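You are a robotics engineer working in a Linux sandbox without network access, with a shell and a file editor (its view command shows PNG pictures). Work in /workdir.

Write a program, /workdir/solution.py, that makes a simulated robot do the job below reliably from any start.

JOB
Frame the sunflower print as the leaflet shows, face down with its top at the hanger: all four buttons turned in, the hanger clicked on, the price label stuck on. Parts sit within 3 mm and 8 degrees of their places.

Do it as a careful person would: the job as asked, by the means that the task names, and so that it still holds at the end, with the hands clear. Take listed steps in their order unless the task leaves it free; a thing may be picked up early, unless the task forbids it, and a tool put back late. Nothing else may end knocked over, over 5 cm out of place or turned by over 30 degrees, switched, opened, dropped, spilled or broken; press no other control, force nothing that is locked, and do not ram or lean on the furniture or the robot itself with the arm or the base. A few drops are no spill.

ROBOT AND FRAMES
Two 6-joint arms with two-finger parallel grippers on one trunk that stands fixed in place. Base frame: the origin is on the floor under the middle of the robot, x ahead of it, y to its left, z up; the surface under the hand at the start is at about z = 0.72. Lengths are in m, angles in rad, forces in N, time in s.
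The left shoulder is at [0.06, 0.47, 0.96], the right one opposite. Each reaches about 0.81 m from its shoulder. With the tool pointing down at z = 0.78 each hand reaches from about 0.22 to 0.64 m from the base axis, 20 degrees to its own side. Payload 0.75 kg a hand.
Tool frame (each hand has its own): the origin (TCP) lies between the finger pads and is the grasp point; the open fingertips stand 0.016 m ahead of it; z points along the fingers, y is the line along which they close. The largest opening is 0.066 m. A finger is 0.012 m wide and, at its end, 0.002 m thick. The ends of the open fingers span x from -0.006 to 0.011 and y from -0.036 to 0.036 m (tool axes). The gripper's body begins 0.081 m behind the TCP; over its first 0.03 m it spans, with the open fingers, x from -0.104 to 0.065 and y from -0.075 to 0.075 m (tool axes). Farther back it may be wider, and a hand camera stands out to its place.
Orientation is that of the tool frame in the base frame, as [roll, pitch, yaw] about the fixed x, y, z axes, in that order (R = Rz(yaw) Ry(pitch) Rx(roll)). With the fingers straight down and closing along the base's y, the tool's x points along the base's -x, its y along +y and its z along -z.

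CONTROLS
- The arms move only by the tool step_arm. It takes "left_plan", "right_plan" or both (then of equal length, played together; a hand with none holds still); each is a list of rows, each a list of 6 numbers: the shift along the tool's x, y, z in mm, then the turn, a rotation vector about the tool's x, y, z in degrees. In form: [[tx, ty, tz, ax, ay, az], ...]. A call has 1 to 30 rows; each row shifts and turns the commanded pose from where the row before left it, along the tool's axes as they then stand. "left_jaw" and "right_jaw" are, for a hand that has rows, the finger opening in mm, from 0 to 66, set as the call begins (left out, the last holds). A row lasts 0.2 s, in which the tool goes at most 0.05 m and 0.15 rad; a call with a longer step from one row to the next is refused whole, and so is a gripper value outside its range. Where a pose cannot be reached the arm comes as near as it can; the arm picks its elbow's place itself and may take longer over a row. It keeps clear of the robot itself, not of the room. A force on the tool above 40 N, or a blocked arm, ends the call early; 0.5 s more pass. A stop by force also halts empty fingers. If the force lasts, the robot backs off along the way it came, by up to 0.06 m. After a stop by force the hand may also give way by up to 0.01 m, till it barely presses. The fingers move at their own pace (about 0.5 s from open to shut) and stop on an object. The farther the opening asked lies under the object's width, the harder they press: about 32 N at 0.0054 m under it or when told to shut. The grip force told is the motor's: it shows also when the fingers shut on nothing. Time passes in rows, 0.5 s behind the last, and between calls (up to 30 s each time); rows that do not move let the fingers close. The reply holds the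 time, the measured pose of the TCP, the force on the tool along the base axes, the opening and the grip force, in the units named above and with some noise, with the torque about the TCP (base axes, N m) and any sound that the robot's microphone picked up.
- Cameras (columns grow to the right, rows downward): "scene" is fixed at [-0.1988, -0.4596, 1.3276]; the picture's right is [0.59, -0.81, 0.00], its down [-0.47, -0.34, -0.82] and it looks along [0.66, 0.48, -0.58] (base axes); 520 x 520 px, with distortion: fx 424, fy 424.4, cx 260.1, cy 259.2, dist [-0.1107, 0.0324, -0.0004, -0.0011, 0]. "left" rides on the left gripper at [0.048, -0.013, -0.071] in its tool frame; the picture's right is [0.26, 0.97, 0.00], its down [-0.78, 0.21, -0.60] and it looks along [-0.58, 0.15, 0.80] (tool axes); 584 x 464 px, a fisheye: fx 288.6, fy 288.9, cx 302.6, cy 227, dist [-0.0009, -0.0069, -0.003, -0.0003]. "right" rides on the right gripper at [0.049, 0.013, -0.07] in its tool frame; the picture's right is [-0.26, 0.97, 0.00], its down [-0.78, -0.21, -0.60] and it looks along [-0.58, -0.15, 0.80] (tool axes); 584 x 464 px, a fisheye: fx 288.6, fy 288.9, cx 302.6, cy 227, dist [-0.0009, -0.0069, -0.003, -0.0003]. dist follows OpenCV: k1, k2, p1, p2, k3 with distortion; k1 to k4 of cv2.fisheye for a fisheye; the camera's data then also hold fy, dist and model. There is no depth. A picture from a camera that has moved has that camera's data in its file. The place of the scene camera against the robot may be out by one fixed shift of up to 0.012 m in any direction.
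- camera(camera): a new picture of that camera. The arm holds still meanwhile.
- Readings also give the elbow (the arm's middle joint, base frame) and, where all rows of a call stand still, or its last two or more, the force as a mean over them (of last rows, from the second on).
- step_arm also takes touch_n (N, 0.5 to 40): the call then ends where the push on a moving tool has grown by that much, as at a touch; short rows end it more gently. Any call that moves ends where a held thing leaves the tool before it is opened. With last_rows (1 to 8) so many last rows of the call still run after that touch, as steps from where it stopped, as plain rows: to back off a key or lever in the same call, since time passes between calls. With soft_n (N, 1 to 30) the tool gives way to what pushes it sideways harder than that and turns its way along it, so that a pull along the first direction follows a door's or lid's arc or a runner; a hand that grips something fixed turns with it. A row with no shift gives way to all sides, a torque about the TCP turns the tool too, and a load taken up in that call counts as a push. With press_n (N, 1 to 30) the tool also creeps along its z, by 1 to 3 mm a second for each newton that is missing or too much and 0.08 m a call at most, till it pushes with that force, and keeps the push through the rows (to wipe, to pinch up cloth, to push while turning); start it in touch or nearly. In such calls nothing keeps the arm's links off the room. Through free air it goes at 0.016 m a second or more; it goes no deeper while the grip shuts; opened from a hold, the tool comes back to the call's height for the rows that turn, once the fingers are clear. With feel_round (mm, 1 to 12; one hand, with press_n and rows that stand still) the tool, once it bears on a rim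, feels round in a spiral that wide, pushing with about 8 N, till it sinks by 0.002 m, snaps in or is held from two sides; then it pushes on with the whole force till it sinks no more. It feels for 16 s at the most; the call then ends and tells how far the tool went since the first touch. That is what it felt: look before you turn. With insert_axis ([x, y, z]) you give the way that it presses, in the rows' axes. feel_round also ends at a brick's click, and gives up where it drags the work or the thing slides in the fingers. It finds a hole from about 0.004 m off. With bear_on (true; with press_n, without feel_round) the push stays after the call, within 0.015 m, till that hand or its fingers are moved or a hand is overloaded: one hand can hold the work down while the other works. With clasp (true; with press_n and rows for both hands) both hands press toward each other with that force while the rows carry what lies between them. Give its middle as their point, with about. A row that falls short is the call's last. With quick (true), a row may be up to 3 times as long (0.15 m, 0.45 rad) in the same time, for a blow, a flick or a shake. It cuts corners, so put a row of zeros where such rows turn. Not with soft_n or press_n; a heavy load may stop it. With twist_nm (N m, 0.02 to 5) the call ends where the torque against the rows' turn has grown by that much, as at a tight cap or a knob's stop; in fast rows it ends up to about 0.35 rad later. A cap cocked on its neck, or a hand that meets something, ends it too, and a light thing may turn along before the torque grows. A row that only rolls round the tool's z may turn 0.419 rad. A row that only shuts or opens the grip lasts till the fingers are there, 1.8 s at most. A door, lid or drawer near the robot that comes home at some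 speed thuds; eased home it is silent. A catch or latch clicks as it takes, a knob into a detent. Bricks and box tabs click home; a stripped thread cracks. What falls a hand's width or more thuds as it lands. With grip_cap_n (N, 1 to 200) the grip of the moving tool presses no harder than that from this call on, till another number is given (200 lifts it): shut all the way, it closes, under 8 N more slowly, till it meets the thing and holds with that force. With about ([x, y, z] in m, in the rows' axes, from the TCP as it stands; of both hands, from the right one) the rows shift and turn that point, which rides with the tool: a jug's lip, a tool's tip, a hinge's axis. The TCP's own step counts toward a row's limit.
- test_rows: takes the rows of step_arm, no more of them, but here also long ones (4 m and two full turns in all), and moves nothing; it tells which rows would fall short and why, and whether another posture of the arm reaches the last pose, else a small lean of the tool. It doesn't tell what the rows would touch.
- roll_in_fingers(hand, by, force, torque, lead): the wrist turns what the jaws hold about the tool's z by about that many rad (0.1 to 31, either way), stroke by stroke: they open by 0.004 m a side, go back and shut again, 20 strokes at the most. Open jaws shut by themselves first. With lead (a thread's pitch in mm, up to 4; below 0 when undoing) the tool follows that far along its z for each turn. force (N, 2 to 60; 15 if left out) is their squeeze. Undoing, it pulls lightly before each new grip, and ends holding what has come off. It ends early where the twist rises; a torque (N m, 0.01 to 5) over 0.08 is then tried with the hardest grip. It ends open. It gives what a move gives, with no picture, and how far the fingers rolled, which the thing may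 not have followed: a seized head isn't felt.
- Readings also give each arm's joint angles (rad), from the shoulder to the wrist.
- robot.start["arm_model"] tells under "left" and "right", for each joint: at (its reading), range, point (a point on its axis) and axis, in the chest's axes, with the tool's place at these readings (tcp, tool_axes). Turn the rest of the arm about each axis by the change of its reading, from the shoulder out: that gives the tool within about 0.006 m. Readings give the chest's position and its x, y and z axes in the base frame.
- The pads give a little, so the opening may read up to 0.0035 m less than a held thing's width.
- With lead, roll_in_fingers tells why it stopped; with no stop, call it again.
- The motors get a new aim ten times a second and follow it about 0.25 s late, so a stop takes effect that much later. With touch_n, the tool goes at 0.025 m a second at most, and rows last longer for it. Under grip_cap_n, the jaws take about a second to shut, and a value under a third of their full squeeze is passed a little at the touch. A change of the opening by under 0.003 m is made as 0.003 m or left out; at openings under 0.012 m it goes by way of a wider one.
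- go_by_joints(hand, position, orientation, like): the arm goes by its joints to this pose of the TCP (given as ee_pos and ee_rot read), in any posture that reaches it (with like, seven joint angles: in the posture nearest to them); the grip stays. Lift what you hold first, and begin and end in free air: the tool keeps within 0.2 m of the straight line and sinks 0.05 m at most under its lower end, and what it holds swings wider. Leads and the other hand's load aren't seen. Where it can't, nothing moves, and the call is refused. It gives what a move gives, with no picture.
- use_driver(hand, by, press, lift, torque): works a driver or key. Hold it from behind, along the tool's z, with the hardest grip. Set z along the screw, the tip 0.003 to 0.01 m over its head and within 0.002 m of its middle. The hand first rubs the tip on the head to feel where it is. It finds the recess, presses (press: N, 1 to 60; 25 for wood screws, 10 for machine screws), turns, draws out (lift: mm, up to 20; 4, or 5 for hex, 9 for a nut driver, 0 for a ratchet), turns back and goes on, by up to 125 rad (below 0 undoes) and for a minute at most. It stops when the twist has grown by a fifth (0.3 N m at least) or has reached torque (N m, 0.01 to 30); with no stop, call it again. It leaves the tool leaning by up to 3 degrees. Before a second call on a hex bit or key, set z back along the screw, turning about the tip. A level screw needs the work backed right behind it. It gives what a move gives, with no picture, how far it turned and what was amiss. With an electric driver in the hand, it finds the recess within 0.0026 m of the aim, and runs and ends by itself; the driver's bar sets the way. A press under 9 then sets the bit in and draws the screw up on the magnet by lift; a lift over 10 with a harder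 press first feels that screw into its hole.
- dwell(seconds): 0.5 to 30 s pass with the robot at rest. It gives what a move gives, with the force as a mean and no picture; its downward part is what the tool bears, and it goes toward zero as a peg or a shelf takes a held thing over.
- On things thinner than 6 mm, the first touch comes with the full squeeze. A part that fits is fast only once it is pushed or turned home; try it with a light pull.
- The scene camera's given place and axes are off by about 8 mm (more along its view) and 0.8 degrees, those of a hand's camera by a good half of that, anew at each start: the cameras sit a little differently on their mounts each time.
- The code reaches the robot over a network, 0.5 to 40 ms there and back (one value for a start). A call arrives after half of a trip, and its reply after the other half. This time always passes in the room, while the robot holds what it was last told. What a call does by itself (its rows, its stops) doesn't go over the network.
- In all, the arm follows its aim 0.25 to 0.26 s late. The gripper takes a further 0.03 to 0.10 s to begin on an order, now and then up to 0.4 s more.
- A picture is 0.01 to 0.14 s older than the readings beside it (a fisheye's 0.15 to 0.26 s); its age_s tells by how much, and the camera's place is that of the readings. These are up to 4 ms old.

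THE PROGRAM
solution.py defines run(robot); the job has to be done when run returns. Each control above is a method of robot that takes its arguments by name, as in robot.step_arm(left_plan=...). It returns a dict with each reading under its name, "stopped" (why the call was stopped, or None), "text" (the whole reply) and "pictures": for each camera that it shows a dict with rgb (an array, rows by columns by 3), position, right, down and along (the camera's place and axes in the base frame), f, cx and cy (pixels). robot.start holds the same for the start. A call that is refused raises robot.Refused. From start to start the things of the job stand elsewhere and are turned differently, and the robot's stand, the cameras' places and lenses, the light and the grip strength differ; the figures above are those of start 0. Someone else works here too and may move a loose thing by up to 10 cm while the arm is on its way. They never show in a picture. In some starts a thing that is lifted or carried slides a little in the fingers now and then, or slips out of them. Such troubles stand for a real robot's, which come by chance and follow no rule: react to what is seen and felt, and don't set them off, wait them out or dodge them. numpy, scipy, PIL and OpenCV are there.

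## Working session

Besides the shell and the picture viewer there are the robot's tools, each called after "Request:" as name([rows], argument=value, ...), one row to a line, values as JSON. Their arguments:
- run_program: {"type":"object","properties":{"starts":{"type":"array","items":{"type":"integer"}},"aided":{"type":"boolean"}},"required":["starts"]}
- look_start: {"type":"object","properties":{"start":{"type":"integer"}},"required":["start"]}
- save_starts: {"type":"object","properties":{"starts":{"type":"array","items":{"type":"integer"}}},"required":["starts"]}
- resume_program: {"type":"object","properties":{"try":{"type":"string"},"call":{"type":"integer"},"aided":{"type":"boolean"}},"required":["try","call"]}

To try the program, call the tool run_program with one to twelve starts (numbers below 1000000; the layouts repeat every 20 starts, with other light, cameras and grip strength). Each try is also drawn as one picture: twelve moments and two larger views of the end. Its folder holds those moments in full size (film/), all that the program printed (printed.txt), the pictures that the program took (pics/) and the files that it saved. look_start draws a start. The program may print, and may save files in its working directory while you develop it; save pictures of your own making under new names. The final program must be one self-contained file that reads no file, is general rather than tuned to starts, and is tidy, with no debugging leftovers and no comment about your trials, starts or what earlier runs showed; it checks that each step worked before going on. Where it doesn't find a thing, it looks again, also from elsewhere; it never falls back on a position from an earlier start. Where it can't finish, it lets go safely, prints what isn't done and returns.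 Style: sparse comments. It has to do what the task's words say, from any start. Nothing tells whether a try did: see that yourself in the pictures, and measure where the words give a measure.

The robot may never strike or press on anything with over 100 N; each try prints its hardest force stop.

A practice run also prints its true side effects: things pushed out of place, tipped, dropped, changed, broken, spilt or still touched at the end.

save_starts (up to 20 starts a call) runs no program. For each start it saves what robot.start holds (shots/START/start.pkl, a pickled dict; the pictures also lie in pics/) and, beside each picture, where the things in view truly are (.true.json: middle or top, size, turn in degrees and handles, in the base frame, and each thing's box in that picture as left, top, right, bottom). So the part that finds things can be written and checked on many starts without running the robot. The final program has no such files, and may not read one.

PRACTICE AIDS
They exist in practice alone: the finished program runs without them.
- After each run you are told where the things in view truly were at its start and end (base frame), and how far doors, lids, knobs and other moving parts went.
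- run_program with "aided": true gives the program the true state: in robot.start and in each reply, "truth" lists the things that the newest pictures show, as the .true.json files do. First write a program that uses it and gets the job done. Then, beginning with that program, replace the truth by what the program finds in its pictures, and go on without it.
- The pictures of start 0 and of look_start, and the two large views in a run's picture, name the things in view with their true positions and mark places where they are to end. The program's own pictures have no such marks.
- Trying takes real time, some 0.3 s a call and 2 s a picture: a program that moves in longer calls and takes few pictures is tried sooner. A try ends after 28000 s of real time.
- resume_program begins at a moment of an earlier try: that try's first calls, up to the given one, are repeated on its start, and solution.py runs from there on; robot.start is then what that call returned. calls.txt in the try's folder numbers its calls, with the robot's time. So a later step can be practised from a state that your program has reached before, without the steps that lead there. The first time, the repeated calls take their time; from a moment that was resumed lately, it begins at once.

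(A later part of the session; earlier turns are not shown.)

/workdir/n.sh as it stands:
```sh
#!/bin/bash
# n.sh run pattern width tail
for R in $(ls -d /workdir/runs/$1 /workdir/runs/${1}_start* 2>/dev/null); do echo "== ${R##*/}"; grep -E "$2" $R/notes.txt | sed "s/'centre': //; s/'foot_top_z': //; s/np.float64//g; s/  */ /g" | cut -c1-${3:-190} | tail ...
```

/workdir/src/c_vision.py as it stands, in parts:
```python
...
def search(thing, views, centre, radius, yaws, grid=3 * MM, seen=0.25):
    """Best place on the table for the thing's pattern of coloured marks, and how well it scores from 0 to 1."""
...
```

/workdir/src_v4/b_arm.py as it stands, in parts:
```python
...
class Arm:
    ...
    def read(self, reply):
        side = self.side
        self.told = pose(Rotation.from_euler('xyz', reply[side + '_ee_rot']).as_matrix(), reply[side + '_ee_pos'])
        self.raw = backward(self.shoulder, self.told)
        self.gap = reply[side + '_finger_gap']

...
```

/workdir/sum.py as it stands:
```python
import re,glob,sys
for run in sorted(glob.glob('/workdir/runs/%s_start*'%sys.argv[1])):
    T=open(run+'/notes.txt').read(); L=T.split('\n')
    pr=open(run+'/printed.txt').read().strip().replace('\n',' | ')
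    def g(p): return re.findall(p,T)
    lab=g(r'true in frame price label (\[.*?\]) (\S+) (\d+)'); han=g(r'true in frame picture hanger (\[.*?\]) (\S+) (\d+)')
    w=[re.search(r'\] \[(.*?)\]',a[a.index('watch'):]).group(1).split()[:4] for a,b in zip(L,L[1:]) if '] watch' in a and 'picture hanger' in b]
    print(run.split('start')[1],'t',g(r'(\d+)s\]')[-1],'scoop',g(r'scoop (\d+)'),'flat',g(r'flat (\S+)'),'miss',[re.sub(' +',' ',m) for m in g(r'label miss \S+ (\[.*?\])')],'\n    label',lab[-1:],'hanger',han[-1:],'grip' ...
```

Request:
run_program(starts=[162,163,164,165,168,169,172,174,175,178], aided=true)

```text
start 162: the program ran to its end; ended at 949 s after 445 calls; force stops 0; side effects: none; picture: runs/076_start162/film.png
truly, at the start (base frame, m): picture frame middle [0.43, -0.023, 0.728], turned -78.0 degrees; glass pane middle [0.439, 0.343, 0.802], turned -82.0 degrees; window mat middle [0.5, -0.309, 0.802], turned -88.0 degrees; sunflower print middle [0.567, 0.312, 0.802], turned -60.0 degrees; backing board middle [0.592, -0.295, 0.802], turned -85.0 degrees; price label middle [0.321, -0.341, 0.795], turned -110.0 degrees; picture hanger middle [0.301, 0.182, 0.725], turned 14.0 degrees; left turn button middle [0.42, 0.037, 0.741], turned to 0.0 degrees (shut 0.0, open 90.0); label feeder middle [0.364, -0.357, 0.757], turned -110.0 degrees; top turn button middle [0.357, -0.091, 0.741], turned to 0.0 degrees (shut 0.0, open 90.0); sheet holder middle [0.498, -0.309, 0.731], turned -88.0 degrees; bottom turn button middle [0.51, 0.014, 0.741], turned to 0.0 degrees (shut 0.0, open 90.0); right turn button middle [0.441, -0.083, 0.741], turned to 0.0 degrees (shut 0.0, open 90.0); hanger block middle [0.34, 0.29,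 0.729], turned -90.0 degrees; sheet holder middle [0.592, -0.295, 0.731], turned -85.0 degrees; sheet holder middle [0.44, 0.344, 0.731], turned -82.0 degrees
truly, at the end (base frame, m): picture frame middle [0.477, -0.009, 0.728], turned -91.0 degrees; backing board middle [0.477, -0.009, 0.733], turned -91.0 degrees; price label middle [0.478, -0.009, 0.735], turned -91.0 degrees; picture hanger middle [0.386, -0.008, 0.738], turned 90.0 degrees; label feeder middle [0.364, -0.357, 0.757], turned -110.0 degrees; hanger block middle [0.34, 0.29, 0.729], turned -90.0 degrees; sheet holder middle [0.44, 0.344, 0.731], turned -79.0 degrees; sheet holder middle [0.495, -0.309, 0.731], turned -89.0 degrees; sheet holder middle [0.568, 0.313, 0.731], turned -60.0 degrees; sheet holder middle [0.59, -0.295, 0.731], turned -84.0 degrees; top turn button middle [0.401, -0.051, 0.741], turned to 90.0 degrees (shut 0.0, open 90.0); right turn button middle [0.465, -0.06, 0.741], turned to 90.0 degrees (shut 0.0, open 90.0)
truly, parts that move: left turn button turns from 0 (shut) to 90 (open) degrees: 0 at the start, 0 to 90 on the way, 90 at the end; top turn button turns from 0 (shut) to 90 (open) degrees: 0 at the start, 0 to 90 on the way, 90 at the end; bottom turn button turns from 0 (shut) to 90 (open) degrees: 0 at the start, 0 to 90 on the way, 90 at the end; right turn button turns from 0 (shut) to 90 (open) degrees: 0 at the start, 0 to 90 on the way, 90 at the end
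The print is framed.

start 163: the program ran to its end; ended at 946 s after 470 calls; force stops 0; side effects: none; picture: runs/076_start163/film.png
truly, at the start (base frame, m): picture frame middle [0.437, 0.022, 0.728], turned -121.0 degrees; glass pane middle [0.461, 0.318, 0.802], turned -76.0 degrees; window mat middle [0.485, -0.332, 0.802], turned -99.0 degrees; sunflower print middle [0.61, 0.33, 0.802], turned -85.0 degrees; backing board middle [0.601, -0.265, 0.802], turned -89.0 degrees; price label middle [0.315, -0.295, 0.795], turned -93.0 degrees; picture hanger middle [0.308, 0.197, 0.725], turned -143.0 degrees; top turn button middle [0.337, 0.022, 0.741], turned to 0.0 degrees (shut 0.0, open 90.0); left turn button middle [0.47, 0.073, 0.741], turned to 0.0 degrees (shut 0.0, open 90.0); right turn button middle [0.404, -0.028, 0.741], turned to 0.0 degrees (shut 0.0, open 90.0); label feeder middle [0.361, -0.297, 0.757], turned -93.0 degrees; bottom turn button middle [0.521, -0.005, 0.741], turned to 0.0 degrees (shut 0.0, open 90.0); hanger block middle [0.34, 0.29, 0.729], turned -90.0 degrees; sheet holder middle [0.483, -0.331, 0.731], turned -99.0 degrees; sheet holder middle [0.462, 0.318, 0.731], turned -76.0 degrees; sheet holder middle [0.601, -0.265, 0.731], turned -89.0 degrees
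truly, at the end (base frame, m): picture frame middle [0.474, -0.01, 0.728], turned -91.0 degrees; backing board middle [0.474, -0.01, 0.733], turned -91.0 degrees; price label middle [0.475, -0.011, 0.735], turned -91.0 degrees; picture hanger middle [0.382, -0.008, 0.738], turned 89.0 degrees; label feeder middle [0.361, -0.297, 0.757], turned -93.0 degrees; hanger block middle [0.34, 0.29, 0.729], turned -90.0 degrees; sheet holder middle [0.463, 0.318, 0.731], turned -75.0 degrees; sheet holder middle [0.482, -0.331, 0.731], turned -99.0 degrees; sheet holder middle [0.615, 0.33, 0.731], turned -85.0 degrees; sheet holder middle [0.599, -0.266, 0.731], turned -89.0 degrees; top turn button middle [0.397, -0.051, 0.741], turned to 90.0 degrees (shut 0.0, open 90.0); right turn button middle [0.461, -0.061, 0.741], turned to 90.0 degrees (shut 0.0, open 90.0)
truly, parts that move: top turn button turns from 0 (shut) to 90 (open) degrees: 0 at the start, 0 to 90 on the way, 90 at the end; left turn button turns from 0 (shut) to 90 (open) degrees: 0 at the start, 0 to 90 on the way, 90 at the end; right turn button turns from 0 (shut) to 90 (open) degrees: 0 at the start, 0 to 90 on the way, 90 at the end; bottom turn button turns from 0 (shut) to 90 (open) degrees: 0 at the start, 0 to 90 on the way, 88 at the end
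The print is framed.

start 164: the program ran to its end; ended at 1034 s after 558 calls; force stops 0; side effects: none; picture: runs/076_start164/film.png
truly, at the start (base frame, m): picture frame middle [0.395, 0.071, 0.728], turned -77.0 degrees; glass pane middle [0.433, 0.318, 0.802], turned -70.0 degrees; window mat middle [0.536, -0.281, 0.802], turned -61.0 degrees; sunflower print middle [0.587, 0.333, 0.802], turned -126.0 degrees; backing board middle [0.657, -0.332, 0.802], turned -83.0 degrees; price label middle [0.319, -0.276, 0.795], turned -122.0 degrees; picture hanger middle [0.306, 0.211, 0.725], turned -42.0 degrees; label feeder middle [0.357, -0.3, 0.757], turned -122.0 degrees; sheet holder middle [0.534, -0.282, 0.731], turned -61.0 degrees; left turn button middle [0.383, 0.13, 0.741], turned to 0.0 degrees (shut 0.0, open 90.0); top turn button middle [0.322, 0.001, 0.741], turned to 0.0 degrees (shut 0.0, open 90.0); right turn button middle [0.406, 0.011, 0.741], turned to 0.0 degrees (shut 0.0, open 90.0); bottom turn button middle [0.474, 0.109, 0.741], turned to 0.0 degrees (shut 0.0, open 90.0); hanger block middle [0.34, 0.29, 0.729], turned -90.0 degrees; sheet holder middle [0.657, -0.332, 0.731], turned -83.0 degrees; sheet holder middle [0.435, 0.319, 0.731], turned -70.0 degrees
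truly, at the end (base frame, m): picture frame middle [0.486, -0.006, 0.728], turned -89.0 degrees; sunflower print middle [0.486, -0.006, 0.731], turned -89.0 degrees; backing board middle [0.487, -0.005, 0.733], turned -89.0 degrees; price label middle [0.487, -0.007, 0.735], turned -89.0 degrees; picture hanger middle [0.395, -0.008, 0.738], turned 91.0 degrees; label feeder middle [0.357, -0.3, 0.757], turned -122.0 degrees; hanger block middle [0.34, 0.29, 0.729], turned -90.0 degrees; sheet holder middle [0.434, 0.32, 0.731], turned -70.0 degrees; sheet holder middle [0.533, -0.282, 0.731], turned -62.0 degrees; sheet holder middle [0.589, 0.332, 0.731], turned -126.0 degrees; sheet holder middle [0.633, -0.336, 0.731], turned -83.0 degrees; top turn button middle [0.411, -0.049, 0.741], turned to 90.0 degrees (shut 0.0, open 90.0); right turn button middle [0.475, -0.057, 0.741], turned to 90.0 degrees (shut 0.0, open 90.0)
truly, parts that move: left turn button turns from 0 (shut) to 90 (open) degrees: 0 at the start, 0 to 90 on the way, 90 at the end; top turn button turns from 0 (shut) to 90 (open) degrees: 0 at the start, 0 to 90 on the way, 90 at the end; right turn button turns from 0 (shut) to 90 (open) degrees: 0 at the start, 0 to 90 on the way, 90 at the end; bottom turn button turns from 0 (shut) to 90 (open) degrees: 0 at the start, 0 to 90 on the way, 90 at the end
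The print is framed.

start 165: the program ran to its end; ended at 980 s after 501 calls; force stops 0; side effects: none; picture: runs/076_start165/film.png
truly, at the start (base frame, m): picture frame middle [0.422, 0.068, 0.728], turned -71.0 degrees; glass pane middle [0.436, 0.322, 0.802], turned -102.0 degrees; window mat middle [0.494, -0.331, 0.802], turned -90.0 degrees; sunflower print middle [0.547, 0.344, 0.802], turned -95.0 degrees; backing board middle [0.597, -0.37, 0.802], turned -108.0 degrees; price label middle [0.318, -0.303, 0.795], turned -124.0 degrees; picture hanger middle [0.264, 0.163, 0.725], turned 61.0 degrees; label feeder middle [0.356, -0.329, 0.757], turned -124.0 degrees; top turn button middle [0.357, -0.008, 0.741], turned to 0.0 degrees (shut 0.0, open 90.0); left turn button middle [0.405, 0.126, 0.741], turned to 0.0 degrees (shut 0.0, open 90.0); right turn button middle [0.439, 0.01, 0.741], turned to 0.0 degrees (shut 0.0, open 90.0); sheet holder middle [0.493, -0.331, 0.731], turned -90.0 degrees; bottom turn button middle [0.497, 0.114, 0.741], turned to 0.0 degrees (shut 0.0, open 90.0); hanger block middle [0.34, 0.29, 0.729], turned -90.0 degrees; sheet holder middle [0.437, 0.322, 0.731], turned -102.0 degrees; sheet holder middle [0.597, -0.37, 0.731], turned -108.0 degrees
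truly, at the end (base frame, m): picture frame middle [0.485, -0.011, 0.728], turned -91.0 degrees; backing board middle [0.485, -0.011, 0.733], turned -91.0 degrees; price label middle [0.484, -0.012, 0.735], turned -91.0 degrees; picture hanger middle [0.394, -0.01, 0.738], turned 89.0 degrees; label feeder middle [0.356, -0.329, 0.757], turned -124.0 degrees; hanger block middle [0.34, 0.29, 0.729], turned -90.0 degrees; sheet holder middle [0.433, 0.323, 0.731], turned -104.0 degrees; sheet holder middle [0.492, -0.331, 0.731], turned -90.0 degrees; sheet holder middle [0.547, 0.344, 0.731], turned -96.0 degrees; sheet holder middle [0.597, -0.37, 0.731], turned -109.0 degrees; top turn button middle [0.409, -0.052, 0.741], turned to 90.0 degrees (shut 0.0, open 90.0); right turn button middle [0.473, -0.062, 0.741], turned to 90.0 degrees (shut 0.0, open 90.0)
truly, parts that move: top turn button turns from 0 (shut) to 90 (open) degrees: 0 at the start, 0 to 90 on the way, 90 at the end; left turn button turns from 0 (shut) to 90 (open) degrees: 0 at the start, 0 to 90 on the way, 90 at the end; right turn button turns from 0 (shut) to 90 (open) degrees: 0 at the start, 0 to 90 on the way, 90 at the end; bottom turn button turns from 0 (shut) to 90 (open) degrees: 0 at the start, 0 to 90 on the way, 90 at the end
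The print is framed.

start 168: the program ran to its end; ended at 1011 s after 469 calls; force stops 0; side effects: none; picture: runs/076_start168/film.png
truly, at the start (base frame, m): picture frame middle [0.45, 0.025, 0.728], turned -52.0 degrees; glass pane middle [0.452, 0.32, 0.802], turned -80.0 degrees; window mat middle [0.464, -0.268, 0.802], turned -90.0 degrees; sunflower print middle [0.642, 0.24, 0.802], turned -101.0 degrees; backing board middle [0.585, -0.281, 0.802], turned -87.0 degrees; price label middle [0.297, -0.316, 0.795], turned -103.0 degrees; picture hanger middle [0.432, 0.187, 0.725], turned -12.0 degrees; label feeder middle [0.341, -0.327, 0.757], turned -103.0 degrees; left turn button middle [0.414, 0.074, 0.741], turned to 0.0 degrees (shut 0.0, open 90.0); sheet holder middle [0.462, -0.268, 0.731], turned -90.0 degrees; bottom turn button middle [0.505, 0.093, 0.741], turned to 0.0 degrees (shut 0.0, open 90.0); top turn button middle [0.414, -0.069, 0.741], turned to 0.0 degrees (shut 0.0, open 90.0); hanger block middle [0.34, 0.29, 0.729], turned -90.0 degrees; right turn button middle [0.485, -0.024, 0.741], turned to 0.0 degrees (shut 0.0, open 90.0); sheet holder middle [0.453, 0.32, 0.731], turned -80.0 degrees; sheet holder middle [0.585, -0.281, 0.731], turned -87.0 degrees
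truly, at the end (base frame, m): picture frame middle [0.484, -0.002, 0.728], turned -90.0 degrees; backing board middle [0.484, -0.002, 0.733], turned -90.0 degrees; price label middle [0.484, -0.002, 0.735], turned -90.0 degrees; picture hanger middle [0.393, -0.003, 0.738], turned 90.0 degrees; label feeder middle [0.341, -0.327, 0.757], turned -103.0 degrees; hanger block middle [0.34, 0.29, 0.729], turned -90.0 degrees; sheet holder middle [0.453, 0.32, 0.731], turned -80.0 degrees; sheet holder middle [0.46, -0.268, 0.731], turned -90.0 degrees; sheet holder middle [0.585, -0.281, 0.731], turned -86.0 degrees; top turn button middle [0.409, -0.045, 0.741], turned to 90.0 degrees (shut 0.0, open 90.0); sheet holder middle [0.611, 0.247, 0.731], turned -100.0 degrees; right turn button middle [0.473, -0.053, 0.741], turned to 90.0 degrees (shut 0.0, open 90.0)
truly, parts that move: left turn button turns from 0 (shut) to 90 (open) degrees: 0 at the start, 0 to 90 on the way, 90 at the end; bottom turn button turns from 0 (shut) to 90 (open) degrees: 0 at the start, 0 to 90 on the way, 90 at the end; top turn button turns from 0 (shut) to 90 (open) degrees: 0 at the start, 0 to 90 on the way, 90 at the end; right turn button turns from 0 (shut) to 90 (open) degrees: 0 at the start, 0 to 90 on the way, 90 at the end
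The print is framed.

start 169: the program ran to its end; ended at 1053 s after 493 calls; force stops 0; side effects: none; picture: runs/076_start169/film.png
truly, at the start (base frame, m): picture frame middle [0.379, -0.011, 0.728], turned -56.0 degrees; glass pane middle [0.441, 0.328, 0.802], turned -109.0 degrees; window mat middle [0.585, -0.29, 0.802], turned -83.0 degrees; sunflower print middle [0.581, 0.413, 0.802], turned -66.0 degrees; backing board middle [0.632, -0.135, 0.802], turned -102.0 degrees; price label middle [0.307, -0.269, 0.795], turned -114.0 degrees; picture hanger middle [0.283, 0.252, 0.725], turned -67.0 degrees; label feeder middle [0.349, -0.288, 0.757], turned -114.0 degrees; left turn button middle [0.347, 0.041, 0.741], turned to 0.0 degrees (shut 0.0, open 90.0); top turn button middle [0.337, -0.102, 0.741], turned to 0.0 degrees (shut 0.0, open 90.0); bottom turn button middle [0.439, 0.054, 0.741], turned to 0.0 degrees (shut 0.0, open 90.0); right turn button middle [0.411, -0.062, 0.741], turned to 0.0 degrees (shut 0.0, open 90.0); sheet holder middle [0.583, -0.29, 0.731], turned -83.0 degrees; hanger block middle [0.34, 0.34, 0.729], turned -90.0 degrees; sheet holder middle [0.443, 0.327, 0.731], turned -109.0 degrees; sheet holder middle [0.632, -0.135, 0.731], turned -102.0 degrees
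truly, at the end (base frame, m): picture frame middle [0.48, -0.012, 0.728], turned -90.0 degrees; backing board middle [0.481, -0.012, 0.733], turned -90.0 degrees; price label middle [0.48, -0.013, 0.735], turned -90.0 degrees; picture hanger middle [0.389, -0.012, 0.738], turned 90.0 degrees; label feeder middle [0.349, -0.288, 0.757], turned -114.0 degrees; hanger block middle [0.34, 0.34, 0.729], turned -90.0 degrees; sheet holder middle [0.442, 0.327, 0.731], turned -109.0 degrees; sheet holder middle [0.583, 0.414, 0.731], turned -66.0 degrees; sheet holder middle [0.583, -0.29, 0.731], turned -82.0 degrees; top turn button middle [0.405, -0.054, 0.741], turned to 90.0 degrees (shut 0.0, open 90.0); right turn button middle [0.469, -0.063, 0.741], turned to 90.0 degrees (shut 0.0, open 90.0)
truly, parts that move: left turn button turns from 0 (shut) to 90 (open) degrees: 0 at the start, 0 to 90 on the way, 90 at the end; top turn button turns from 0 (shut) to 90 (open) degrees: 0 at the start, 0 to 90 on the way, 90 at the end; bottom turn button turns from 0 (shut) to 90 (open) degrees: 0 at the start, 0 to 90 on the way, 90 at the end; right turn button turns from 0 (shut) to 90 (open) degrees: 0 at the start, 0 to 90 on the way, 90 at the end
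Trying again, since the hanger is no longer where it was.
The print is framed.

start 172: the program ran to its end; ended at 781 s after 361 calls; force stops 0; side effects: none; picture: runs/076_start172/film.png
truly, at the start (base frame, m): picture frame middle [0.444, 0.016, 0.728], turned -47.0 degrees; glass pane middle [0.43, 0.39, 0.802], turned -81.0 degrees; window mat middle [0.538, -0.258, 0.802], turned -101.0 degrees; sunflower print middle [0.586, 0.358, 0.802], turned -74.0 degrees; backing board middle [0.673, -0.203, 0.802], turned -65.0 degrees; price label middle [0.324, -0.27, 0.795], turned -100.0 degrees; picture hanger middle [0.344, 0.17, 0.725], turned -170.0 degrees; left turn button middle [0.404, 0.062, 0.741], turned to 0.0 degrees (shut 0.0, open 90.0); bottom turn button middle [0.493, 0.089, 0.741], turned to 0.0 degrees (shut 0.0, open 90.0); top turn button middle [0.416, -0.08, 0.741], turned to 0.0 degrees (shut 0.0, open 90.0); right turn button middle [0.483, -0.03, 0.741], turned to 0.0 degrees (shut 0.0, open 90.0); hanger block middle [0.34, 0.34, 0.729], turned -90.0 degrees; sheet holder middle [0.431, 0.391, 0.731], turned -81.0 degrees; label feeder middle [0.368, -0.278, 0.757], turned -100.0 degrees
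truly, at the end (base frame, m): picture frame middle [0.332, 0.001, 0.728], turned 4.0 degrees; sunflower print middle [0.332, 0.0, 0.731], turned 4.0 degrees; backing board middle [0.332, 0.0, 0.733], turned 4.0 degrees; price label middle [0.324, -0.27, 0.795], turned -100.0 degrees; picture hanger middle [0.344, 0.17, 0.725], turned -170.0 degrees; label feeder middle [0.368, -0.278, 0.757], turned -100.0 degrees; hanger block middle [0.34, 0.34, 0.729], turned -90.0 degrees; sheet holder middle [0.43, 0.39, 0.731], turned -80.0 degrees; sheet holder middle [0.521, -0.266, 0.731], turned -94.0 degrees; sheet holder middle [0.589, 0.359, 0.731], turned -74.0 degrees; bottom turn button middle [0.316, 0.075, 0.741], turned to 90.0 degrees (shut 0.0, open 90.0); top turn button middle [0.379, -0.072, 0.741], turned to 90.0 degrees (shut 0.0, open 90.0)
truly, parts that move: left turn button turns from 0 (shut) to 90 (open) degrees: 0 at the start, 0 to 0 on the way, 0 at the end; bottom turn button turns from 0 (shut) to 90 (open) degrees: 0 at the start, 0 to 90 on the way, 90 at the end; top turn button turns from 0 (shut) to 90 (open) degrees: 0 at the start, 0 to 90 on the way, 90 at the end; right turn button turns from 0 (shut) to 90 (open) degrees: 0 at the start, 0 to 0 on the way, 0 at the end
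Trying again, since the frame is no longer where it was.
Trying again, since the frame is no longer where it was.
Trying again, since the frame is no longer where it was.
Stopped, since the frame is no longer where it was. Not done: turning in the right button, turning in the left button, clicking on the hanger, sticking on the label, the last check.

start 174: the program ran to its end; ended at 1019 s after 483 calls; force stops 0; side effects: none; picture: runs/076_start174/film.png
truly, at the start (base frame, m): picture frame middle [0.465, 0.079, 0.728], turned -122.0 degrees; glass pane middle [0.513, 0.316, 0.802], turned -81.0 degrees; window mat middle [0.535, -0.262, 0.802], turned -93.0 degrees; sunflower print middle [0.685, 0.36, 0.802], turned -79.0 degrees; backing board middle [0.716, -0.259, 0.802], turned -103.0 degrees; price label middle [0.35, -0.265, 0.795], turned -121.0 degrees; picture hanger middle [0.334, 0.242, 0.725], turned 89.0 degrees; label feeder middle [0.389, -0.288, 0.757], turned -121.0 degrees; top turn button middle [0.365, 0.081, 0.741], turned to 0.0 degrees (shut 0.0, open 90.0); right turn button middle [0.431, 0.029, 0.741], turned to 0.0 degrees (shut 0.0, open 90.0); sheet holder middle [0.533, -0.262, 0.731], turned -93.0 degrees; left turn button middle [0.499, 0.13, 0.741], turned to 0.0 degrees (shut 0.0, open 90.0); bottom turn button middle [0.548, 0.051, 0.741], turned to 0.0 degrees (shut 0.0, open 90.0); hanger block middle [0.39, 0.34, 0.729], turned -90.0 degrees; sheet holder middle [0.515, 0.317, 0.731], turned -81.0 degrees; sheet holder middle [0.716, -0.259, 0.731], turned -103.0 degrees
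truly, at the end (base frame, m): picture frame middle [0.48, -0.008, 0.728], turned -90.0 degrees; sunflower print middle [0.48, -0.008, 0.731], turned -90.0 degrees; backing board middle [0.481, -0.008, 0.733], turned -90.0 degrees; price label middle [0.481, -0.008, 0.735], turned -91.0 degrees; picture hanger middle [0.389, -0.008, 0.738], turned 90.0 degrees; label feeder middle [0.389, -0.288, 0.757], turned -121.0 degrees; hanger block middle [0.39, 0.34, 0.729], turned -90.0 degrees; sheet holder middle [0.514, 0.317, 0.731], turned -81.0 degrees; sheet holder middle [0.534, -0.262, 0.731], turned -93.0 degrees; top turn button middle [0.404, -0.05, 0.741], turned to 90.0 degrees (shut 0.0, open 90.0); right turn button middle [0.468, -0.059, 0.741], turned to 90.0 degrees (shut 0.0, open 90.0)
truly, parts that move: top turn button turns from 0 (shut) to 90 (open) degrees: 0 at the start, 0 to 90 on the way, 90 at the end; right turn button turns from 0 (shut) to 90 (open) degrees: 0 at the start, 0 to 90 on the way, 90 at the end; left turn button turns from 0 (shut) to 90 (open) degrees: 0 at the start, 0 to 90 on the way, 90 at the end; bottom turn button turns from 0 (shut) to 90 (open) degrees: 0 at the start, 0 to 90 on the way, 90 at the end
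The print is framed.

start 175: the program ran to its end; ended at 1019 s after 508 calls; force stops 0; side effects: none; picture: runs/076_start175/film.png
truly, at the start (base frame, m): picture frame middle [0.494, 0.07, 0.728], turned -51.0 degrees; glass pane middle [0.469, 0.365, 0.802], turned -91.0 degrees; window mat middle [0.546, -0.289, 0.802], turned -70.0 degrees; sunflower print middle [0.574, 0.339, 0.802], turned -86.0 degrees; backing board middle [0.68, -0.171, 0.802], turned -59.0 degrees; price label middle [0.326, -0.27, 0.795], turned -111.0 degrees; picture hanger middle [0.322, 0.352, 0.725], turned 114.0 degrees; label feeder middle [0.368, -0.286, 0.757], turned -111.0 degrees; top turn button middle [0.46, -0.024, 0.741], turned to 0.0 degrees (shut 0.0, open 90.0); left turn button middle [0.458, 0.119, 0.741], turned to 0.0 degrees (shut 0.0, open 90.0); right turn button middle [0.531, 0.022, 0.741], turned to 0.0 degrees (shut 0.0, open 90.0); sheet holder middle [0.544, -0.29, 0.731], turned -70.0 degrees; bottom turn button middle [0.549, 0.14, 0.741], turned to 0.0 degrees (shut 0.0, open 90.0); hanger block middle [0.39, 0.34, 0.729], turned -90.0 degrees; sheet holder middle [0.68, -0.171, 0.731], turned -59.0 degrees; sheet holder middle [0.47, 0.365, 0.731], turned -91.0 degrees
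truly, at the end (base frame, m): picture frame middle [0.485, -0.012, 0.728], turned -91.0 degrees; sunflower print middle [0.484, -0.012, 0.731], turned -91.0 degrees; backing board middle [0.485, -0.013, 0.733], turned -90.0 degrees; price label middle [0.485, -0.013, 0.735], turned -90.0 degrees; picture hanger middle [0.393, -0.012, 0.738], turned 89.0 degrees; label feeder middle [0.368, -0.286, 0.757], turned -111.0 degrees; hanger block middle [0.39, 0.34, 0.729], turned -90.0 degrees; sheet holder middle [0.469, 0.365, 0.731], turned -91.0 degrees; sheet holder middle [0.541, -0.291, 0.731], turned -70.0 degrees; sheet holder middle [0.576, 0.34, 0.731], turned -86.0 degrees; top turn button middle [0.409, -0.054, 0.741], turned to 90.0 degrees (shut 0.0, open 90.0); right turn button middle [0.472, -0.063, 0.741], turned to 90.0 degrees (shut 0.0, open 90.0)
truly, parts that move: top turn button turns from 0 (shut) to 90 (open) degrees: 0 at the start, 0 to 90 on the way, 90 at the end; left turn button turns from 0 (shut) to 90 (open) degrees: 0 at the start, 0 to 90 on the way, 90 at the end; right turn button turns from 0 (shut) to 90 (open) degrees: 0 at the start, 0 to 90 on the way, 90 at the end; bottom turn button turns from 0 (shut) to 90 (open) degrees: 0 at the start, 0 to 90 on the way, 90 at the end
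The print is framed.

start 178: the program ran to its end; ended at 1027 s after 511 calls; force stops 0; side effects: none; picture: runs/076_start178/film.png
truly, at the start (base frame, m): picture frame middle [0.441, -0.001, 0.728], turned -81.0 degrees; glass pane middle [0.418, 0.304, 0.802], turned -90.0 degrees; window mat middle [0.503, -0.298, 0.802], turned -102.0 degrees; sunflower print middle [0.54, 0.337, 0.802], turned -98.0 degrees; backing board middle [0.609, -0.335, 0.802], turned -85.0 degrees; price label middle [0.313, -0.345, 0.795], turned -106.0 degrees; picture hanger middle [0.282, 0.314, 0.725], turned -15.0 degrees; sheet holder middle [0.502, -0.298, 0.731], turned -102.0 degrees; left turn button middle [0.434, 0.059, 0.741], turned to 0.0 degrees (shut 0.0, open 90.0); label feeder middle [0.357, -0.358, 0.757], turned -106.0 degrees; bottom turn button middle [0.522, 0.031, 0.741], turned to 0.0 degrees (shut 0.0, open 90.0); sheet holder middle [0.609, -0.335, 0.731], turned -85.0 degrees; hanger block middle [0.34, 0.29, 0.729], turned -90.0 degrees; sheet holder middle [0.419, 0.304, 0.731], turned -90.0 degrees; right turn button middle [0.448, -0.062, 0.741], turned to 0.0 degrees (shut 0.0, open 90.0); top turn button middle [0.364, -0.066, 0.741], turned to 0.0 degrees (shut 0.0, open 90.0)
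truly, at the end (base frame, m): picture frame middle [0.491, -0.006, 0.728], turned -90.0 degrees; sunflower print middle [0.49, -0.006, 0.731], turned -90.0 degrees; backing board middle [0.492, -0.007, 0.733], turned -90.0 degrees; price label middle [0.492, -0.007, 0.735], turned -90.0 degrees; picture hanger middle [0.399, -0.006, 0.738], turned 90.0 degrees; label feeder middle [0.357, -0.358, 0.757], turned -106.0 degrees; hanger block middle [0.345, 0.288, 0.729], turned -91.0 degrees; sheet holder middle [0.42, 0.304, 0.731], turned -92.0 degrees; sheet holder middle [0.501, -0.299, 0.731], turned -101.0 degrees; sheet holder middle [0.541, 0.337, 0.731], turned -98.0 degrees; sheet holder middle [0.607, -0.335, 0.731], turned -85.0 degrees; top turn button middle [0.415, -0.048, 0.741], turned to 90.0 degrees (shut 0.0, open 90.0); right turn button middle [0.479, -0.057, 0.741], turned to 90.0 degrees (shut 0.0, open 90.0)
truly, parts that move: left turn button turns from 0 (shut) to 90 (open) degrees: 0 at the start, 0 to 90 on the way, 90 at the end; bottom turn button turns from 0 (shut) to 90 (open) degrees: 0 at the start, 0 to 90 on the way, 90 at the end; right turn button turns from 0 (shut) to 90 (open) degrees: 0 at the start, 0 to 90 on the way, 90 at the end; top turn button turns from 0 (shut) to 90 (open) degrees: 0 at the start, 0 to 90 on the way, 90 at the end
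The print is framed.
```

```bash
cd /workdir && python sum.py 076; ./n.sh 076_start172 'button|frame|moved|TROUBLE|STOP|SOUND|dumped|best' 170 48; ./n.sh 076_start169 'hanger|TROUBLE|glints' 170 24
```

```text
162 t 949 scoop ['64'] flat ['0.763'] miss ['[-0.4199 -2.0545]', '[-0.4987 0.1926]', '[-0.1817 0.2245]'] 
    label [('[-0.  1. 15.]', '0.000', '0')] hanger [('[  0.6 -92.   18. ]', '181.000', '0')] grip [['-0.6', '0.7', '0.6', '-46.3']] gaps ['21.100'] stops 0 short 0 
     The print is framed.
163 t 946 scoop ['64'] flat ['0.777'] miss ['[0.5923 1.2669]', '[1.4889 0.8444]'] 
    label [('[ 1.  1. 15.]', '0.000', '0')] hanger [('[ -0.4 -92.   18. ]', '180.000', '0')] grip [['0.2', '2.', '2.6', '-61.4']] gaps ['38.800', '21.300'] stops 0 short 0 
     The print is framed.
164 t 1034 scoop ['64'] flat ['0.771'] miss ['[ 1.0142 -1.1501]', '[1.0832 0.0161]'] 
    label [('[ 1.  1. 15.]', '0.000', '0')] hanger [('[  0.4 -91.   18. ]', '180.000', '0')] grip [['-0.1', '0.9', '2.2', '-62.2']] gaps ['38.900', '21.100'] stops 0 short 0 
     The print is framed.
165 t 980 scoop ['64'] flat ['0.771'] miss ['[ 1.0719 -1.3168]', '[ 0.4895 -1.3336]'] 
    label [('[ 1. -1. 15.]', '0.000', '0')] hanger [('[  0.6 -92.   18. ]', '180.000', '0')] grip [['-0.2', '2.5', '0.9', '-47.2']] gaps ['21.300'] stops 0 short 0 
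     The print is framed.
168 t 1011 scoop ['64'] flat ['0.777'] miss ['[ 0.2938 -0.5738]', '[ 0.7139 -0.7334]'] 
    label [('[ 0.  0. 15.]', '0.000', '0')] hanger [('[  1. -92.  18.]', '180.000', '0')] grip [['-0.3', '-0.4', '0.7', '-49.3']] gaps ['21.300'] stops 0 short 0 
     The print is framed.
169 t 1053 scoop ['64'] flat ['0.783'] miss ['[ 0.8185 -0.7575]', '[ 0.993 -0.2813]'] 
    label [('[ 1.  0. 15.]', '0.000', '0')] hanger [('[ -0. -92.  18.]', '180.000', '0')] grip [['0.2', '2.5', '1.', '-66.3']] gaps ['38.900', '21.000'] stops 0 short 0 
     Trying again, since the hanger is no longer where it was. | The print is framed.
172 t 781 scoop [] flat [] miss [] 
    label [] hanger [] grip [] gaps [] stops 0 short 0 
     Trying again, since the frame is no longer where it was. | Trying again, since the frame is no longer where it was. | Trying again, since the frame is no longer where it was. | Stopped, since the frame is no longer where it was. Not done: turning in the right button, turning in the left button, clicking on the hanger, sticking on the label, the last check.
174 t 1019 scoop ['64'] flat ['0.746'] miss ['[ 0.0753 -0.1909]', '[0.1991 0.2865]'] 
    label [('[ 0.  1. 15.]', '-1.000', '0')] hanger [('[ -0. -92.  18.]', '180.000', '0')] grip [['-0.2', '0.5', '1.6', '-43.7']] gaps ['21.100'] stops 0 short 0 
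     The print is framed.
175 t 1019 scoop ['64'] flat ['0.771'] miss ['[-1.4458 -1.4847]', '[ 0.3868 -1.0919]', '[ 0.6018 -0.1392]'] 
    label [('[ 1.  0. 15.]', '1.000', '0')] hanger [('[  0.6 -92.   18. ]', '180.000', '0')] grip [['0.1', '0.4', '1.2', '-43.6']] gaps ['21.100'] stops 0 short 0 
     The print is framed.
178 t 1027 scoop ['64'] flat ['0.771'] miss ['[-0.3376 -0.0415]', '[0.4515 1.0106]'] 
    label [('[ 1.  1. 15.]', '0.000', '0')] hanger [('[ -0. -92.  18.]', '180.000', '0')] grip [['0.3', '1.9', '1.6', '-51.1']] gaps ['38.800', '21.200'] stops 0 short 0 
     The print is framed.
== 076_start172
[249 534s] moved backing board [0.404, -0.004, 0.742] -89.0 -> [0.393, -0.002, 0.733] -90.0 tilt 0
[254 544s] inspect [0.61 0.83] [0.75 0.74 0.87 0.86 0.85 0.41 0.21 0.11 0.28] xy [ -0.2 -19. ] z [-0.8 -0.4 1.1 0.7] frame [410.9 -0.6 720. ]
[254 544s] true in frame backing board [ 1. 1. 13.] 0.000 0 [0.732, 0.735] [0.392, -0.001, 0.728] -90.000
[254 544s] dumped step12
[257 555s] best holder of the backing board 0.131
[267 572s] dumped step13
[267 572s] best bottom button 0.183
[271 584s] frame 0.836 [0.32, 0.71] [389.3215 -0.2676 722.7133] -90.647
[271 584s] button bottom button 1.000 0.945 -0.306 true 0.000
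[281 601s] frame 0.966 [0.45, 0.45] [393.0765 -6.0763 720.4127] -88.687
[281 601s] button bottom button 0.998 0.922 89.805 true 90.000
[282 607s] dumped step14
[282 607s] best top button 0.671
[284 613s] frame 0.938 [0.88, 0.57] [391.938 -7.6492 720.3667] -88.587
[284 613s] button top button 0.994 1.000 -0.207 true 0.000
[300 635s] frame 0.948 [0.5, 0.5] [396.3011 -2.0013 720.2825] -87.218
[300 635s] button top button 1.000 1.000 89.757 true 90.000
[302 645s] dumped step15
[302 645s] best right button 0.510
[304 650s] frame 0.969 [0.4, 0.36] [398.7552 -0.9216 720.3413] -88.176
[304 650s] button right button 0.953 0.984 -0.245 true 0.000
[318 670s] moved picture frame [0.401, -0.001, 0.728] -88.0 -> [0.332, 0.001, 0.728] 4.0 tilt 0
[318 670s] moved glass pane [0.401, -0.001, 0.726] -88.0 -> [0.332, 0.0, 0.726] 4.0 tilt 0
[318 670s] moved window mat [0.401, -0.001, 0.729] -87.0 -> [0.332, 0.0, 0.729] 4.0 tilt 0
[318 670s] moved sunflower print [0.401, 0.0, 0.731] -88.0 -> [0.332, 0.0, 0.731] 4.0 tilt 0
[318 670s] moved backing board [0.401, 0.0, 0.733] -88.0 -> [0.332, 0.0, 0.733] 4.0 tilt 0
[322 675s] frame 0.243 [0.14, 0.04] [398.8317 -1.0004 727.1641] -86.275
[322 675s] TROUBLE turn_button the frame is no longer where it was 
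[327 689s] frame 0.316 [0.16, 0.44] [352.0894 27.1695 728.4849] -85.735
[329 692s] frame 0.373 [0.14, 0.32] [302.2663 24.6873 717.5593] -84.674
[331 696s] frame 0.425 [0.17, 0.35] [304.9791 -23.5925 722.8356] -85.922
[332 702s] best right button 0.510
[334 708s] frame 0.213 [0.04, 0.11] [368.9298 -20.0455 721.4951] -86.423
[334 708s] TROUBLE turn_button the frame is no longer where it was 
[339 722s] frame 0.313 [0.06, 0.44] [351.4465 26.8356 729.6447] -85.744
[341 724s] frame 0.369 [0.13, 0.32] [302.8725 25.0053 715.3982] -84.670
[343 728s] frame 0.416 [0.18, 0.35] [305.3048 -23.0133 722.8836] -85.751
[344 735s] best right button 0.510
[346 740s] frame 0.202 [0.05, 0.02] [401.0018 -3.0674 722.7852] -87.235
[346 740s] TROUBLE turn_button the frame is no longer where it was 
[351 754s] frame 0.316 [0.16, 0.44] [352.0753 28.006 729.7546] -85.752
[353 757s] frame 0.371 [0.14, 0.31] [303.1846 24.7873 714.5468] -84.485
[355 761s] frame 0.413 [0.18, 0.54] [302.1766 26.1393 721.6155] -85.693
[356 767s] best right button 0.510
[358 772s] frame 0.196 [0.05, 0.01] [399.5035 -2.5209 721.7771] -86.882
[358 772s] TROUBLE turn_button the frame is no longer where it was 
[361 781s] dumped kept
[361 781s] dumped lags
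== 076_start169
[326 761s] glints [[284.0, 156.0]] [0.27]
[328 764s] hanger 0.855 [0.9, 0.47] [0.288 0.1574 0.7227] -76.212
[328 764s] truth picture hanger {[0.28, 0.157, 0.725], 'yaw': -75.0, 'tilt': 90, [0.72, 0.73]}
[328 764s] best picture hanger 0.477
[330 767s] hanger 0.816 [0.9, 0.54] [0.2868 0.1585 0.7238] -76.490
[330 767s] truth picture hanger {[0.28, 0.157, 0.725], 'yaw': -75.0, 'tilt': 90, [0.72, 0.73]}
[338 778s] moved picture hanger [0.279, 0.158, 0.725] -75.0 -> [0.28, 0.158, 0.763] -75.0 tilt 90
[339 780s] moved picture hanger [0.28, 0.158, 0.763] -75.0 -> [0.38, 0.137, 0.767] -89.0 tilt 90
[340 783s] moved picture hanger [0.38, 0.137, 0.767] -89.0 -> [0.38, 0.138, 0.728] -89.0 tilt 90
[344 786s] hanger 0.815 [0.97, 0.6] [0.3868 0.1371 0.7235] -89.861
[344 786s] truth picture hanger {[0.38, 0.137, 0.725], 'yaw': -89.0, 'tilt': 90, [0.72, 0.73]}
[346 793s] hanger 0.959 [0.74, 0.54] [0.3877 0.1373 0.7235] -89.321
[346 793s] truth picture hanger {[0.38, 0.137, 0.725], 'yaw': -89.0, 'tilt': 90, [0.72, 0.73]}
[352 801s] moved picture hanger [0.38, 0.138, 0.725] -89.0 -> [0.38, 0.139, 0.763] -89.0 tilt 90
[352 801s] dumped hanger_taken
[353 808s] moved picture hanger [0.38, 0.139, 0.763] -89.0 -> [0.436, 0.067, 0.784] -169.0 tilt 66
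[354 814s] moved picture hanger [0.436, 0.067, 0.784] -169.0 -> [0.387, -0.011, 0.77] 90.0 tilt 1
[359 821s] true in frame picture hanger [ -1. -93. 50.] 180.000 1 [0.761, 0.779] [0.48, -0.012, 0.728] -90.000
[360 824s] moved picture hanger [0.387, -0.011, 0.77] 90.0 -> [0.389, -0.012, 0.75] 90.0 tilt 4
[372 833s] true in frame picture hanger [ -1. -92. 29.] 180.000 4 [0.74, 0.758] [0.48, -0.012, 0.728] -90.000
[378 837s] true in frame picture hanger [ -0. -92. 25.] 180.000 5 [0.736, 0.755] [0.48, -0.012, 0.728] -90.000
[388 845s] true in frame picture hanger [ -0. -92. 21.] 180.000 5 [0.732, 0.75] [0.481, -0.012, 0.728] -90.000
[393 851s] true in frame picture hanger [ -0. -92. 20.] 180.000 0 [0.731, 0.748] [0.481, -0.012, 0.728] -90.000
[406 883s] true in frame picture hanger [ -0. -92. 18.] 180.000 0 [0.73, 0.747] [0.481, -0.012, 0.728] -90.000
```

```bash
cd /workdir && ./n.sh 076_start172 'inspect|coax|true in frame back|entered|watch' 170 16; sed -n '/best right button/,/TROUBLE/p' runs/076_start172/notes.txt | head -30 | cut -c1-150; sed -n 304,320p runs/076_start172/calls.txt | cut -c1-200; cat > t56.py <<'EOF'
import glob, re, numpy as np
for run in sorted(glob.glob('/workdir/runs/07[36]_start*') + glob.glob('/workdir/runs/06[25]_start*')):
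    L = open(run + '/notes.txt').read().split('\n'); out = {}
    for a, b in zip(L, L[1:]):
        m = re.search(r'\] button (\w+) button', b); f = re.search(r'\] frame .*\] \[(.*)\] (\S+)$', a)
        if m and f: out.setdefault(m.group(1), []).append([*map(float, f.group(1).split())][:2] + [float(f.group(2))])
    print(run[-12:], ' '.join('%s%s' % (k[0], (np.array(v[1]) - v[0]).round().astype(int).tolist()) + '+' * (len(v) > 2) for k, v in out.items() if len(v) > 1).replace(', ', ','))
EOF
python t56.py
```

```text
== 076_start172
[195 420s] watch [0.88 1. ] [ 0.1 0.2 -0.1 0.7 -0.8 0.1] at [ 0.7 9.8 48.8] frame [406.3 -2.5 719.8] -90.201
[195 420s] entered [[-50.4, 75.0, 0.1], [51.6, 75.5, 0.7]]
[195 420s] dumped entered2
[204 441s] inspect [0.99 1. ] [1. 1. 1. 1. 0.67 1. 1. 1. 1. ] xy [0.1 0.7] z [0.6 0.8 1. 0.8] frame [403.3 -5.6 720.1]
[225 501s] watch [0.99 0.67] [ -2.5 5. 1.3 -12. -10.3 7. ] at [-3. 5.7 82.4] frame [404.4 -7. 722.2] -88.501
[225 501s] true in frame backing board [-1.9 4.1 81. ] 0.000 30 [0.76, 0.842] [0.406, -0.007, 0.728] -88.000
[233 509s] watch [0.99 0.79] [ 0.2 2.2 0.1 -0.3 -0.3 -8.8] at [-0.8 2.7 65.7] frame [404.3 -6.6 721.4] -88.439
[233 509s] true in frame backing board [ 0.1 3. 63. ] 1.000 31 [0.737, 0.828] [0.406, -0.007, 0.728] -88.000
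[242 517s] watch [0.95 0.86] [ 0.4 -2.2 0.1 -0.2 0.1 -6. ] at [-0.3 6.6 55.4] frame [404.3 -6.8 721.3] -88.441
[242 517s] true in frame backing board [ 0.2 6. 54. ] 0.000 29 [0.732, 0.817] [0.406, -0.007, 0.728] -88.000
[245 522s] watch [0.95 0.62] [ 0.1 -0.5 0. 0.2 -0.4 4.9] at [-1.9 10.9 50.6] frame [407. -4.3 721.3] -88.165
[245 522s] true in frame backing board [-0.7 9. 49. ] 0.000 29 [0.732, 0.807] [0.409, -0.004, 0.728] -88.000
[245 522s] entered [[-52.5, 76.6, 0.2], [49.5, 75.6, -0.4]]
[245 522s] dumped entered3
[254 544s] inspect [0.61 0.83] [0.75 0.74 0.87 0.86 0.85 0.41 0.21 0.11 0.28] xy [ -0.2 -19. ] z [-0.8 -0.4 1.1 0.7] frame [410.9 -0.6 720. ]
[254 544s] true in frame backing board [ 1. 1. 13.] 0.000 0 [0.732, 0.735] [0.392, -0.001, 0.728] -90.000
[302 645s] best right button 0.510
[304 650s] frame 0.969 [0.4, 0.36] [398.7552  -0.9216 720.3413] -88.176
[304 650s] button right button 0.953 0.984 -0.245 true 0.000
[310 657s] settle 3.050
[316 663s] settle 4.297
[318 670s]   moved picture frame [0.401, -0.001, 0.728] -88.0 -> [0.332, 0.001, 0.728] 4.0 tilt 0
[318 670s]   moved glass pane [0.401, -0.001, 0.726] -88.0 -> [0.332, 0.0, 0.726] 4.0 tilt 0
[318 670s]   moved window mat [0.401, -0.001, 0.729] -87.0 -> [0.332, 0.0, 0.729] 4.0 tilt 0
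[318 670s]   moved sunflower print [0.401, 0.0, 0.731] -88.0 -> [0.332, 0.0, 0.731] 4.0 tilt 0
[318 670s]   moved backing board [0.401, 0.0, 0.733] -88.0 -> [0.332, 0.0, 0.733] 4.0 tilt 0
[322 675s] frame 0.243 [0.14, 0.04] [398.8317  -1.0004 727.1641] -86.275
[322 675s] TROUBLE turn_button the frame is no longer where it was 
[332 702s] best right button 0.510
[334 708s] frame 0.213 [0.04, 0.11] [368.9298 -20.0455 721.4951] -86.423
[334 708s] TROUBLE turn_button the frame is no longer where it was 
[344 735s] best right button 0.510
[346 740s] frame 0.202 [0.05, 0.02] [401.0018  -3.0674 722.7852] -87.235
[346 740s] TROUBLE turn_button the frame is no longer where it was 
[356 767s] best right button 0.510
[358 772s] frame 0.196 [0.05, 0.01] [399.5035  -2.5209 721.7771] -86.882
[358 772s] TROUBLE turn_button the frame is no longer where it was 
304 650.0 s camera
305 652.3 s step_arm
306 653.2 s step_arm
307 654.2 s step_arm
308 655.1 s step_arm
309 656.0 s step_arm
310 657.0 s step_arm
311 658.3 s step_arm
312 659.3 s step_arm
313 660.2 s step_arm
314 661.4 s step_arm
315 662.3 s step_arm
316 663.3 s step_arm
317 664.5 s step_arm
318 669.6 s step_arm
319 671.3 s step_arm
320 673.2 s step_arm
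062_start107 b[3,-5,3] t[0,5,2] r[-1,4,2] l[4,-5,2]
062_start109 b[4,-7,2] t[1,7,3] r[-1,1,2] l[3,-4,2]
062_start110 b[3,-4,2] t[-1,6,2] r[0,2,3] l[5,-6,2]
062_start111 b[2,-5,2] t[2,7,2] r[2,2,1] l[1,-3,1]
062_start113 b[1,-5,2] t[2,5,1] r[-4,4,6] l[5,-3,2]
062_start115 b[1,-4,2] t[1,4,2] r[3,3,1] l[3,-4,1]
062_start116 b[3,-5,2] t[1,5,2] r[2,2,2] l[3,-5,1]
062_start117 b[1,-3,1] t[2,7,2] r[1,2,1] l[2,-5,1]
062_start118 b[2,-5,2] t[0,5,2] r[-2,3,3] l[5,-5,2]
062_start119 b[4,-4,2] t[0,6,2] r[0,4,2] l[5,-3,1]
065_start120 b[3,-4,1] t[1,7,3] r[0,2,3] l[2,-4,1]
065_start121 b[3,-4,3] t[0,5,1] r[0,2,1] l[2,-4,1]
065_start122 b[3,-6,3] t[1,5,1] r[1,2,1] l[5,-1,1]
065_start123 b[3,-5,1] t[0,6,2] r[-1,2,2] l[2,-4,1]
065_start124 b[3,-5,2] t[1,5,2] r[0,2,2] l[3,-3,1]
065_start125 b[3,-4,2] t[1,4,2] r[1,1,2] l[4,-1,3]
065_start126 b[1,-3,1] t[0,8,2] r[0,4,2] l[3,-4,1]
065_start128 b[7,-6,1] t[0,3,1] r[-1,2,2] l[4,-2,2]
065_start132 b[1,-4,1] t[1,6,2] r[1,3,2] l[1,-2,1]
065_start134 b[6,-7,1] t[3,9,2] r[1,3,2] l[3,-5,1]
073_start140 b[1,-5,3] t[1,7,2] r[0,2,2] l[2,-3,2]
073_start141 b[3,-5,1] t[3,3,0] r[0,2,2] l[4,-3,3]
073_start146 b[3,-5,1] t[2,5,1] r[2,2,2] l[3,-5,1]
073_start147 b[3,-5,1] t[2,5,2] r[2,2,1] l[4,-3,1]
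073_start150 
073_start151 b[4,-5,1] t[0,3,2] r[1,2,2] l[3,-5,2]
073_start153 b[2,-5,3] t[2,6,1] r[1,2,2] l[3,-3,1]
073_start156 b[4,-5,2] t[3,5,2] r[2,2,2] l[4,-5,3]
073_start157 b[3,-5,1] t[1,5,2] r[1,2,1] l[4,-7,0]
073_start159 b[2,-6,4] t[1,6,2] r[1,2,2] l[3,-4,2]
076_start162 b[4,-6,2] t[1,6,3] r[0,2,2] l[2,-5,2]
076_start163 b[3,-5,1] t[0,5,2] r[1,1,1] l[1,-4,0]
076_start164 b[5,-4,1] t[2,7,2] r[2,3,2] l[3,-4,1]
076_start165 b[0,-4,3] t[2,3,1] r[1,3,2] l[4,-3,2]
076_start168 b[1,-6,3] t[0,5,2] r[0,3,2] l[4,-3,1]
076_start169 b[3,-6,2] t[2,3,1] r[0,2,1] l[2,-3,1]
076_start172 b[4,-6,2] t[4,6,1]
076_start174 b[3,-6,2] t[1,6,2] r[0,2,2] l[3,-3,3]
076_start175 b[3,-5,1] t[1,6,3] r[-1,4,2] l[3,-6,1]
076_start178 b[4,-5,2] t[2,5,2] r[0,2,2] l[3,-3,2]
```

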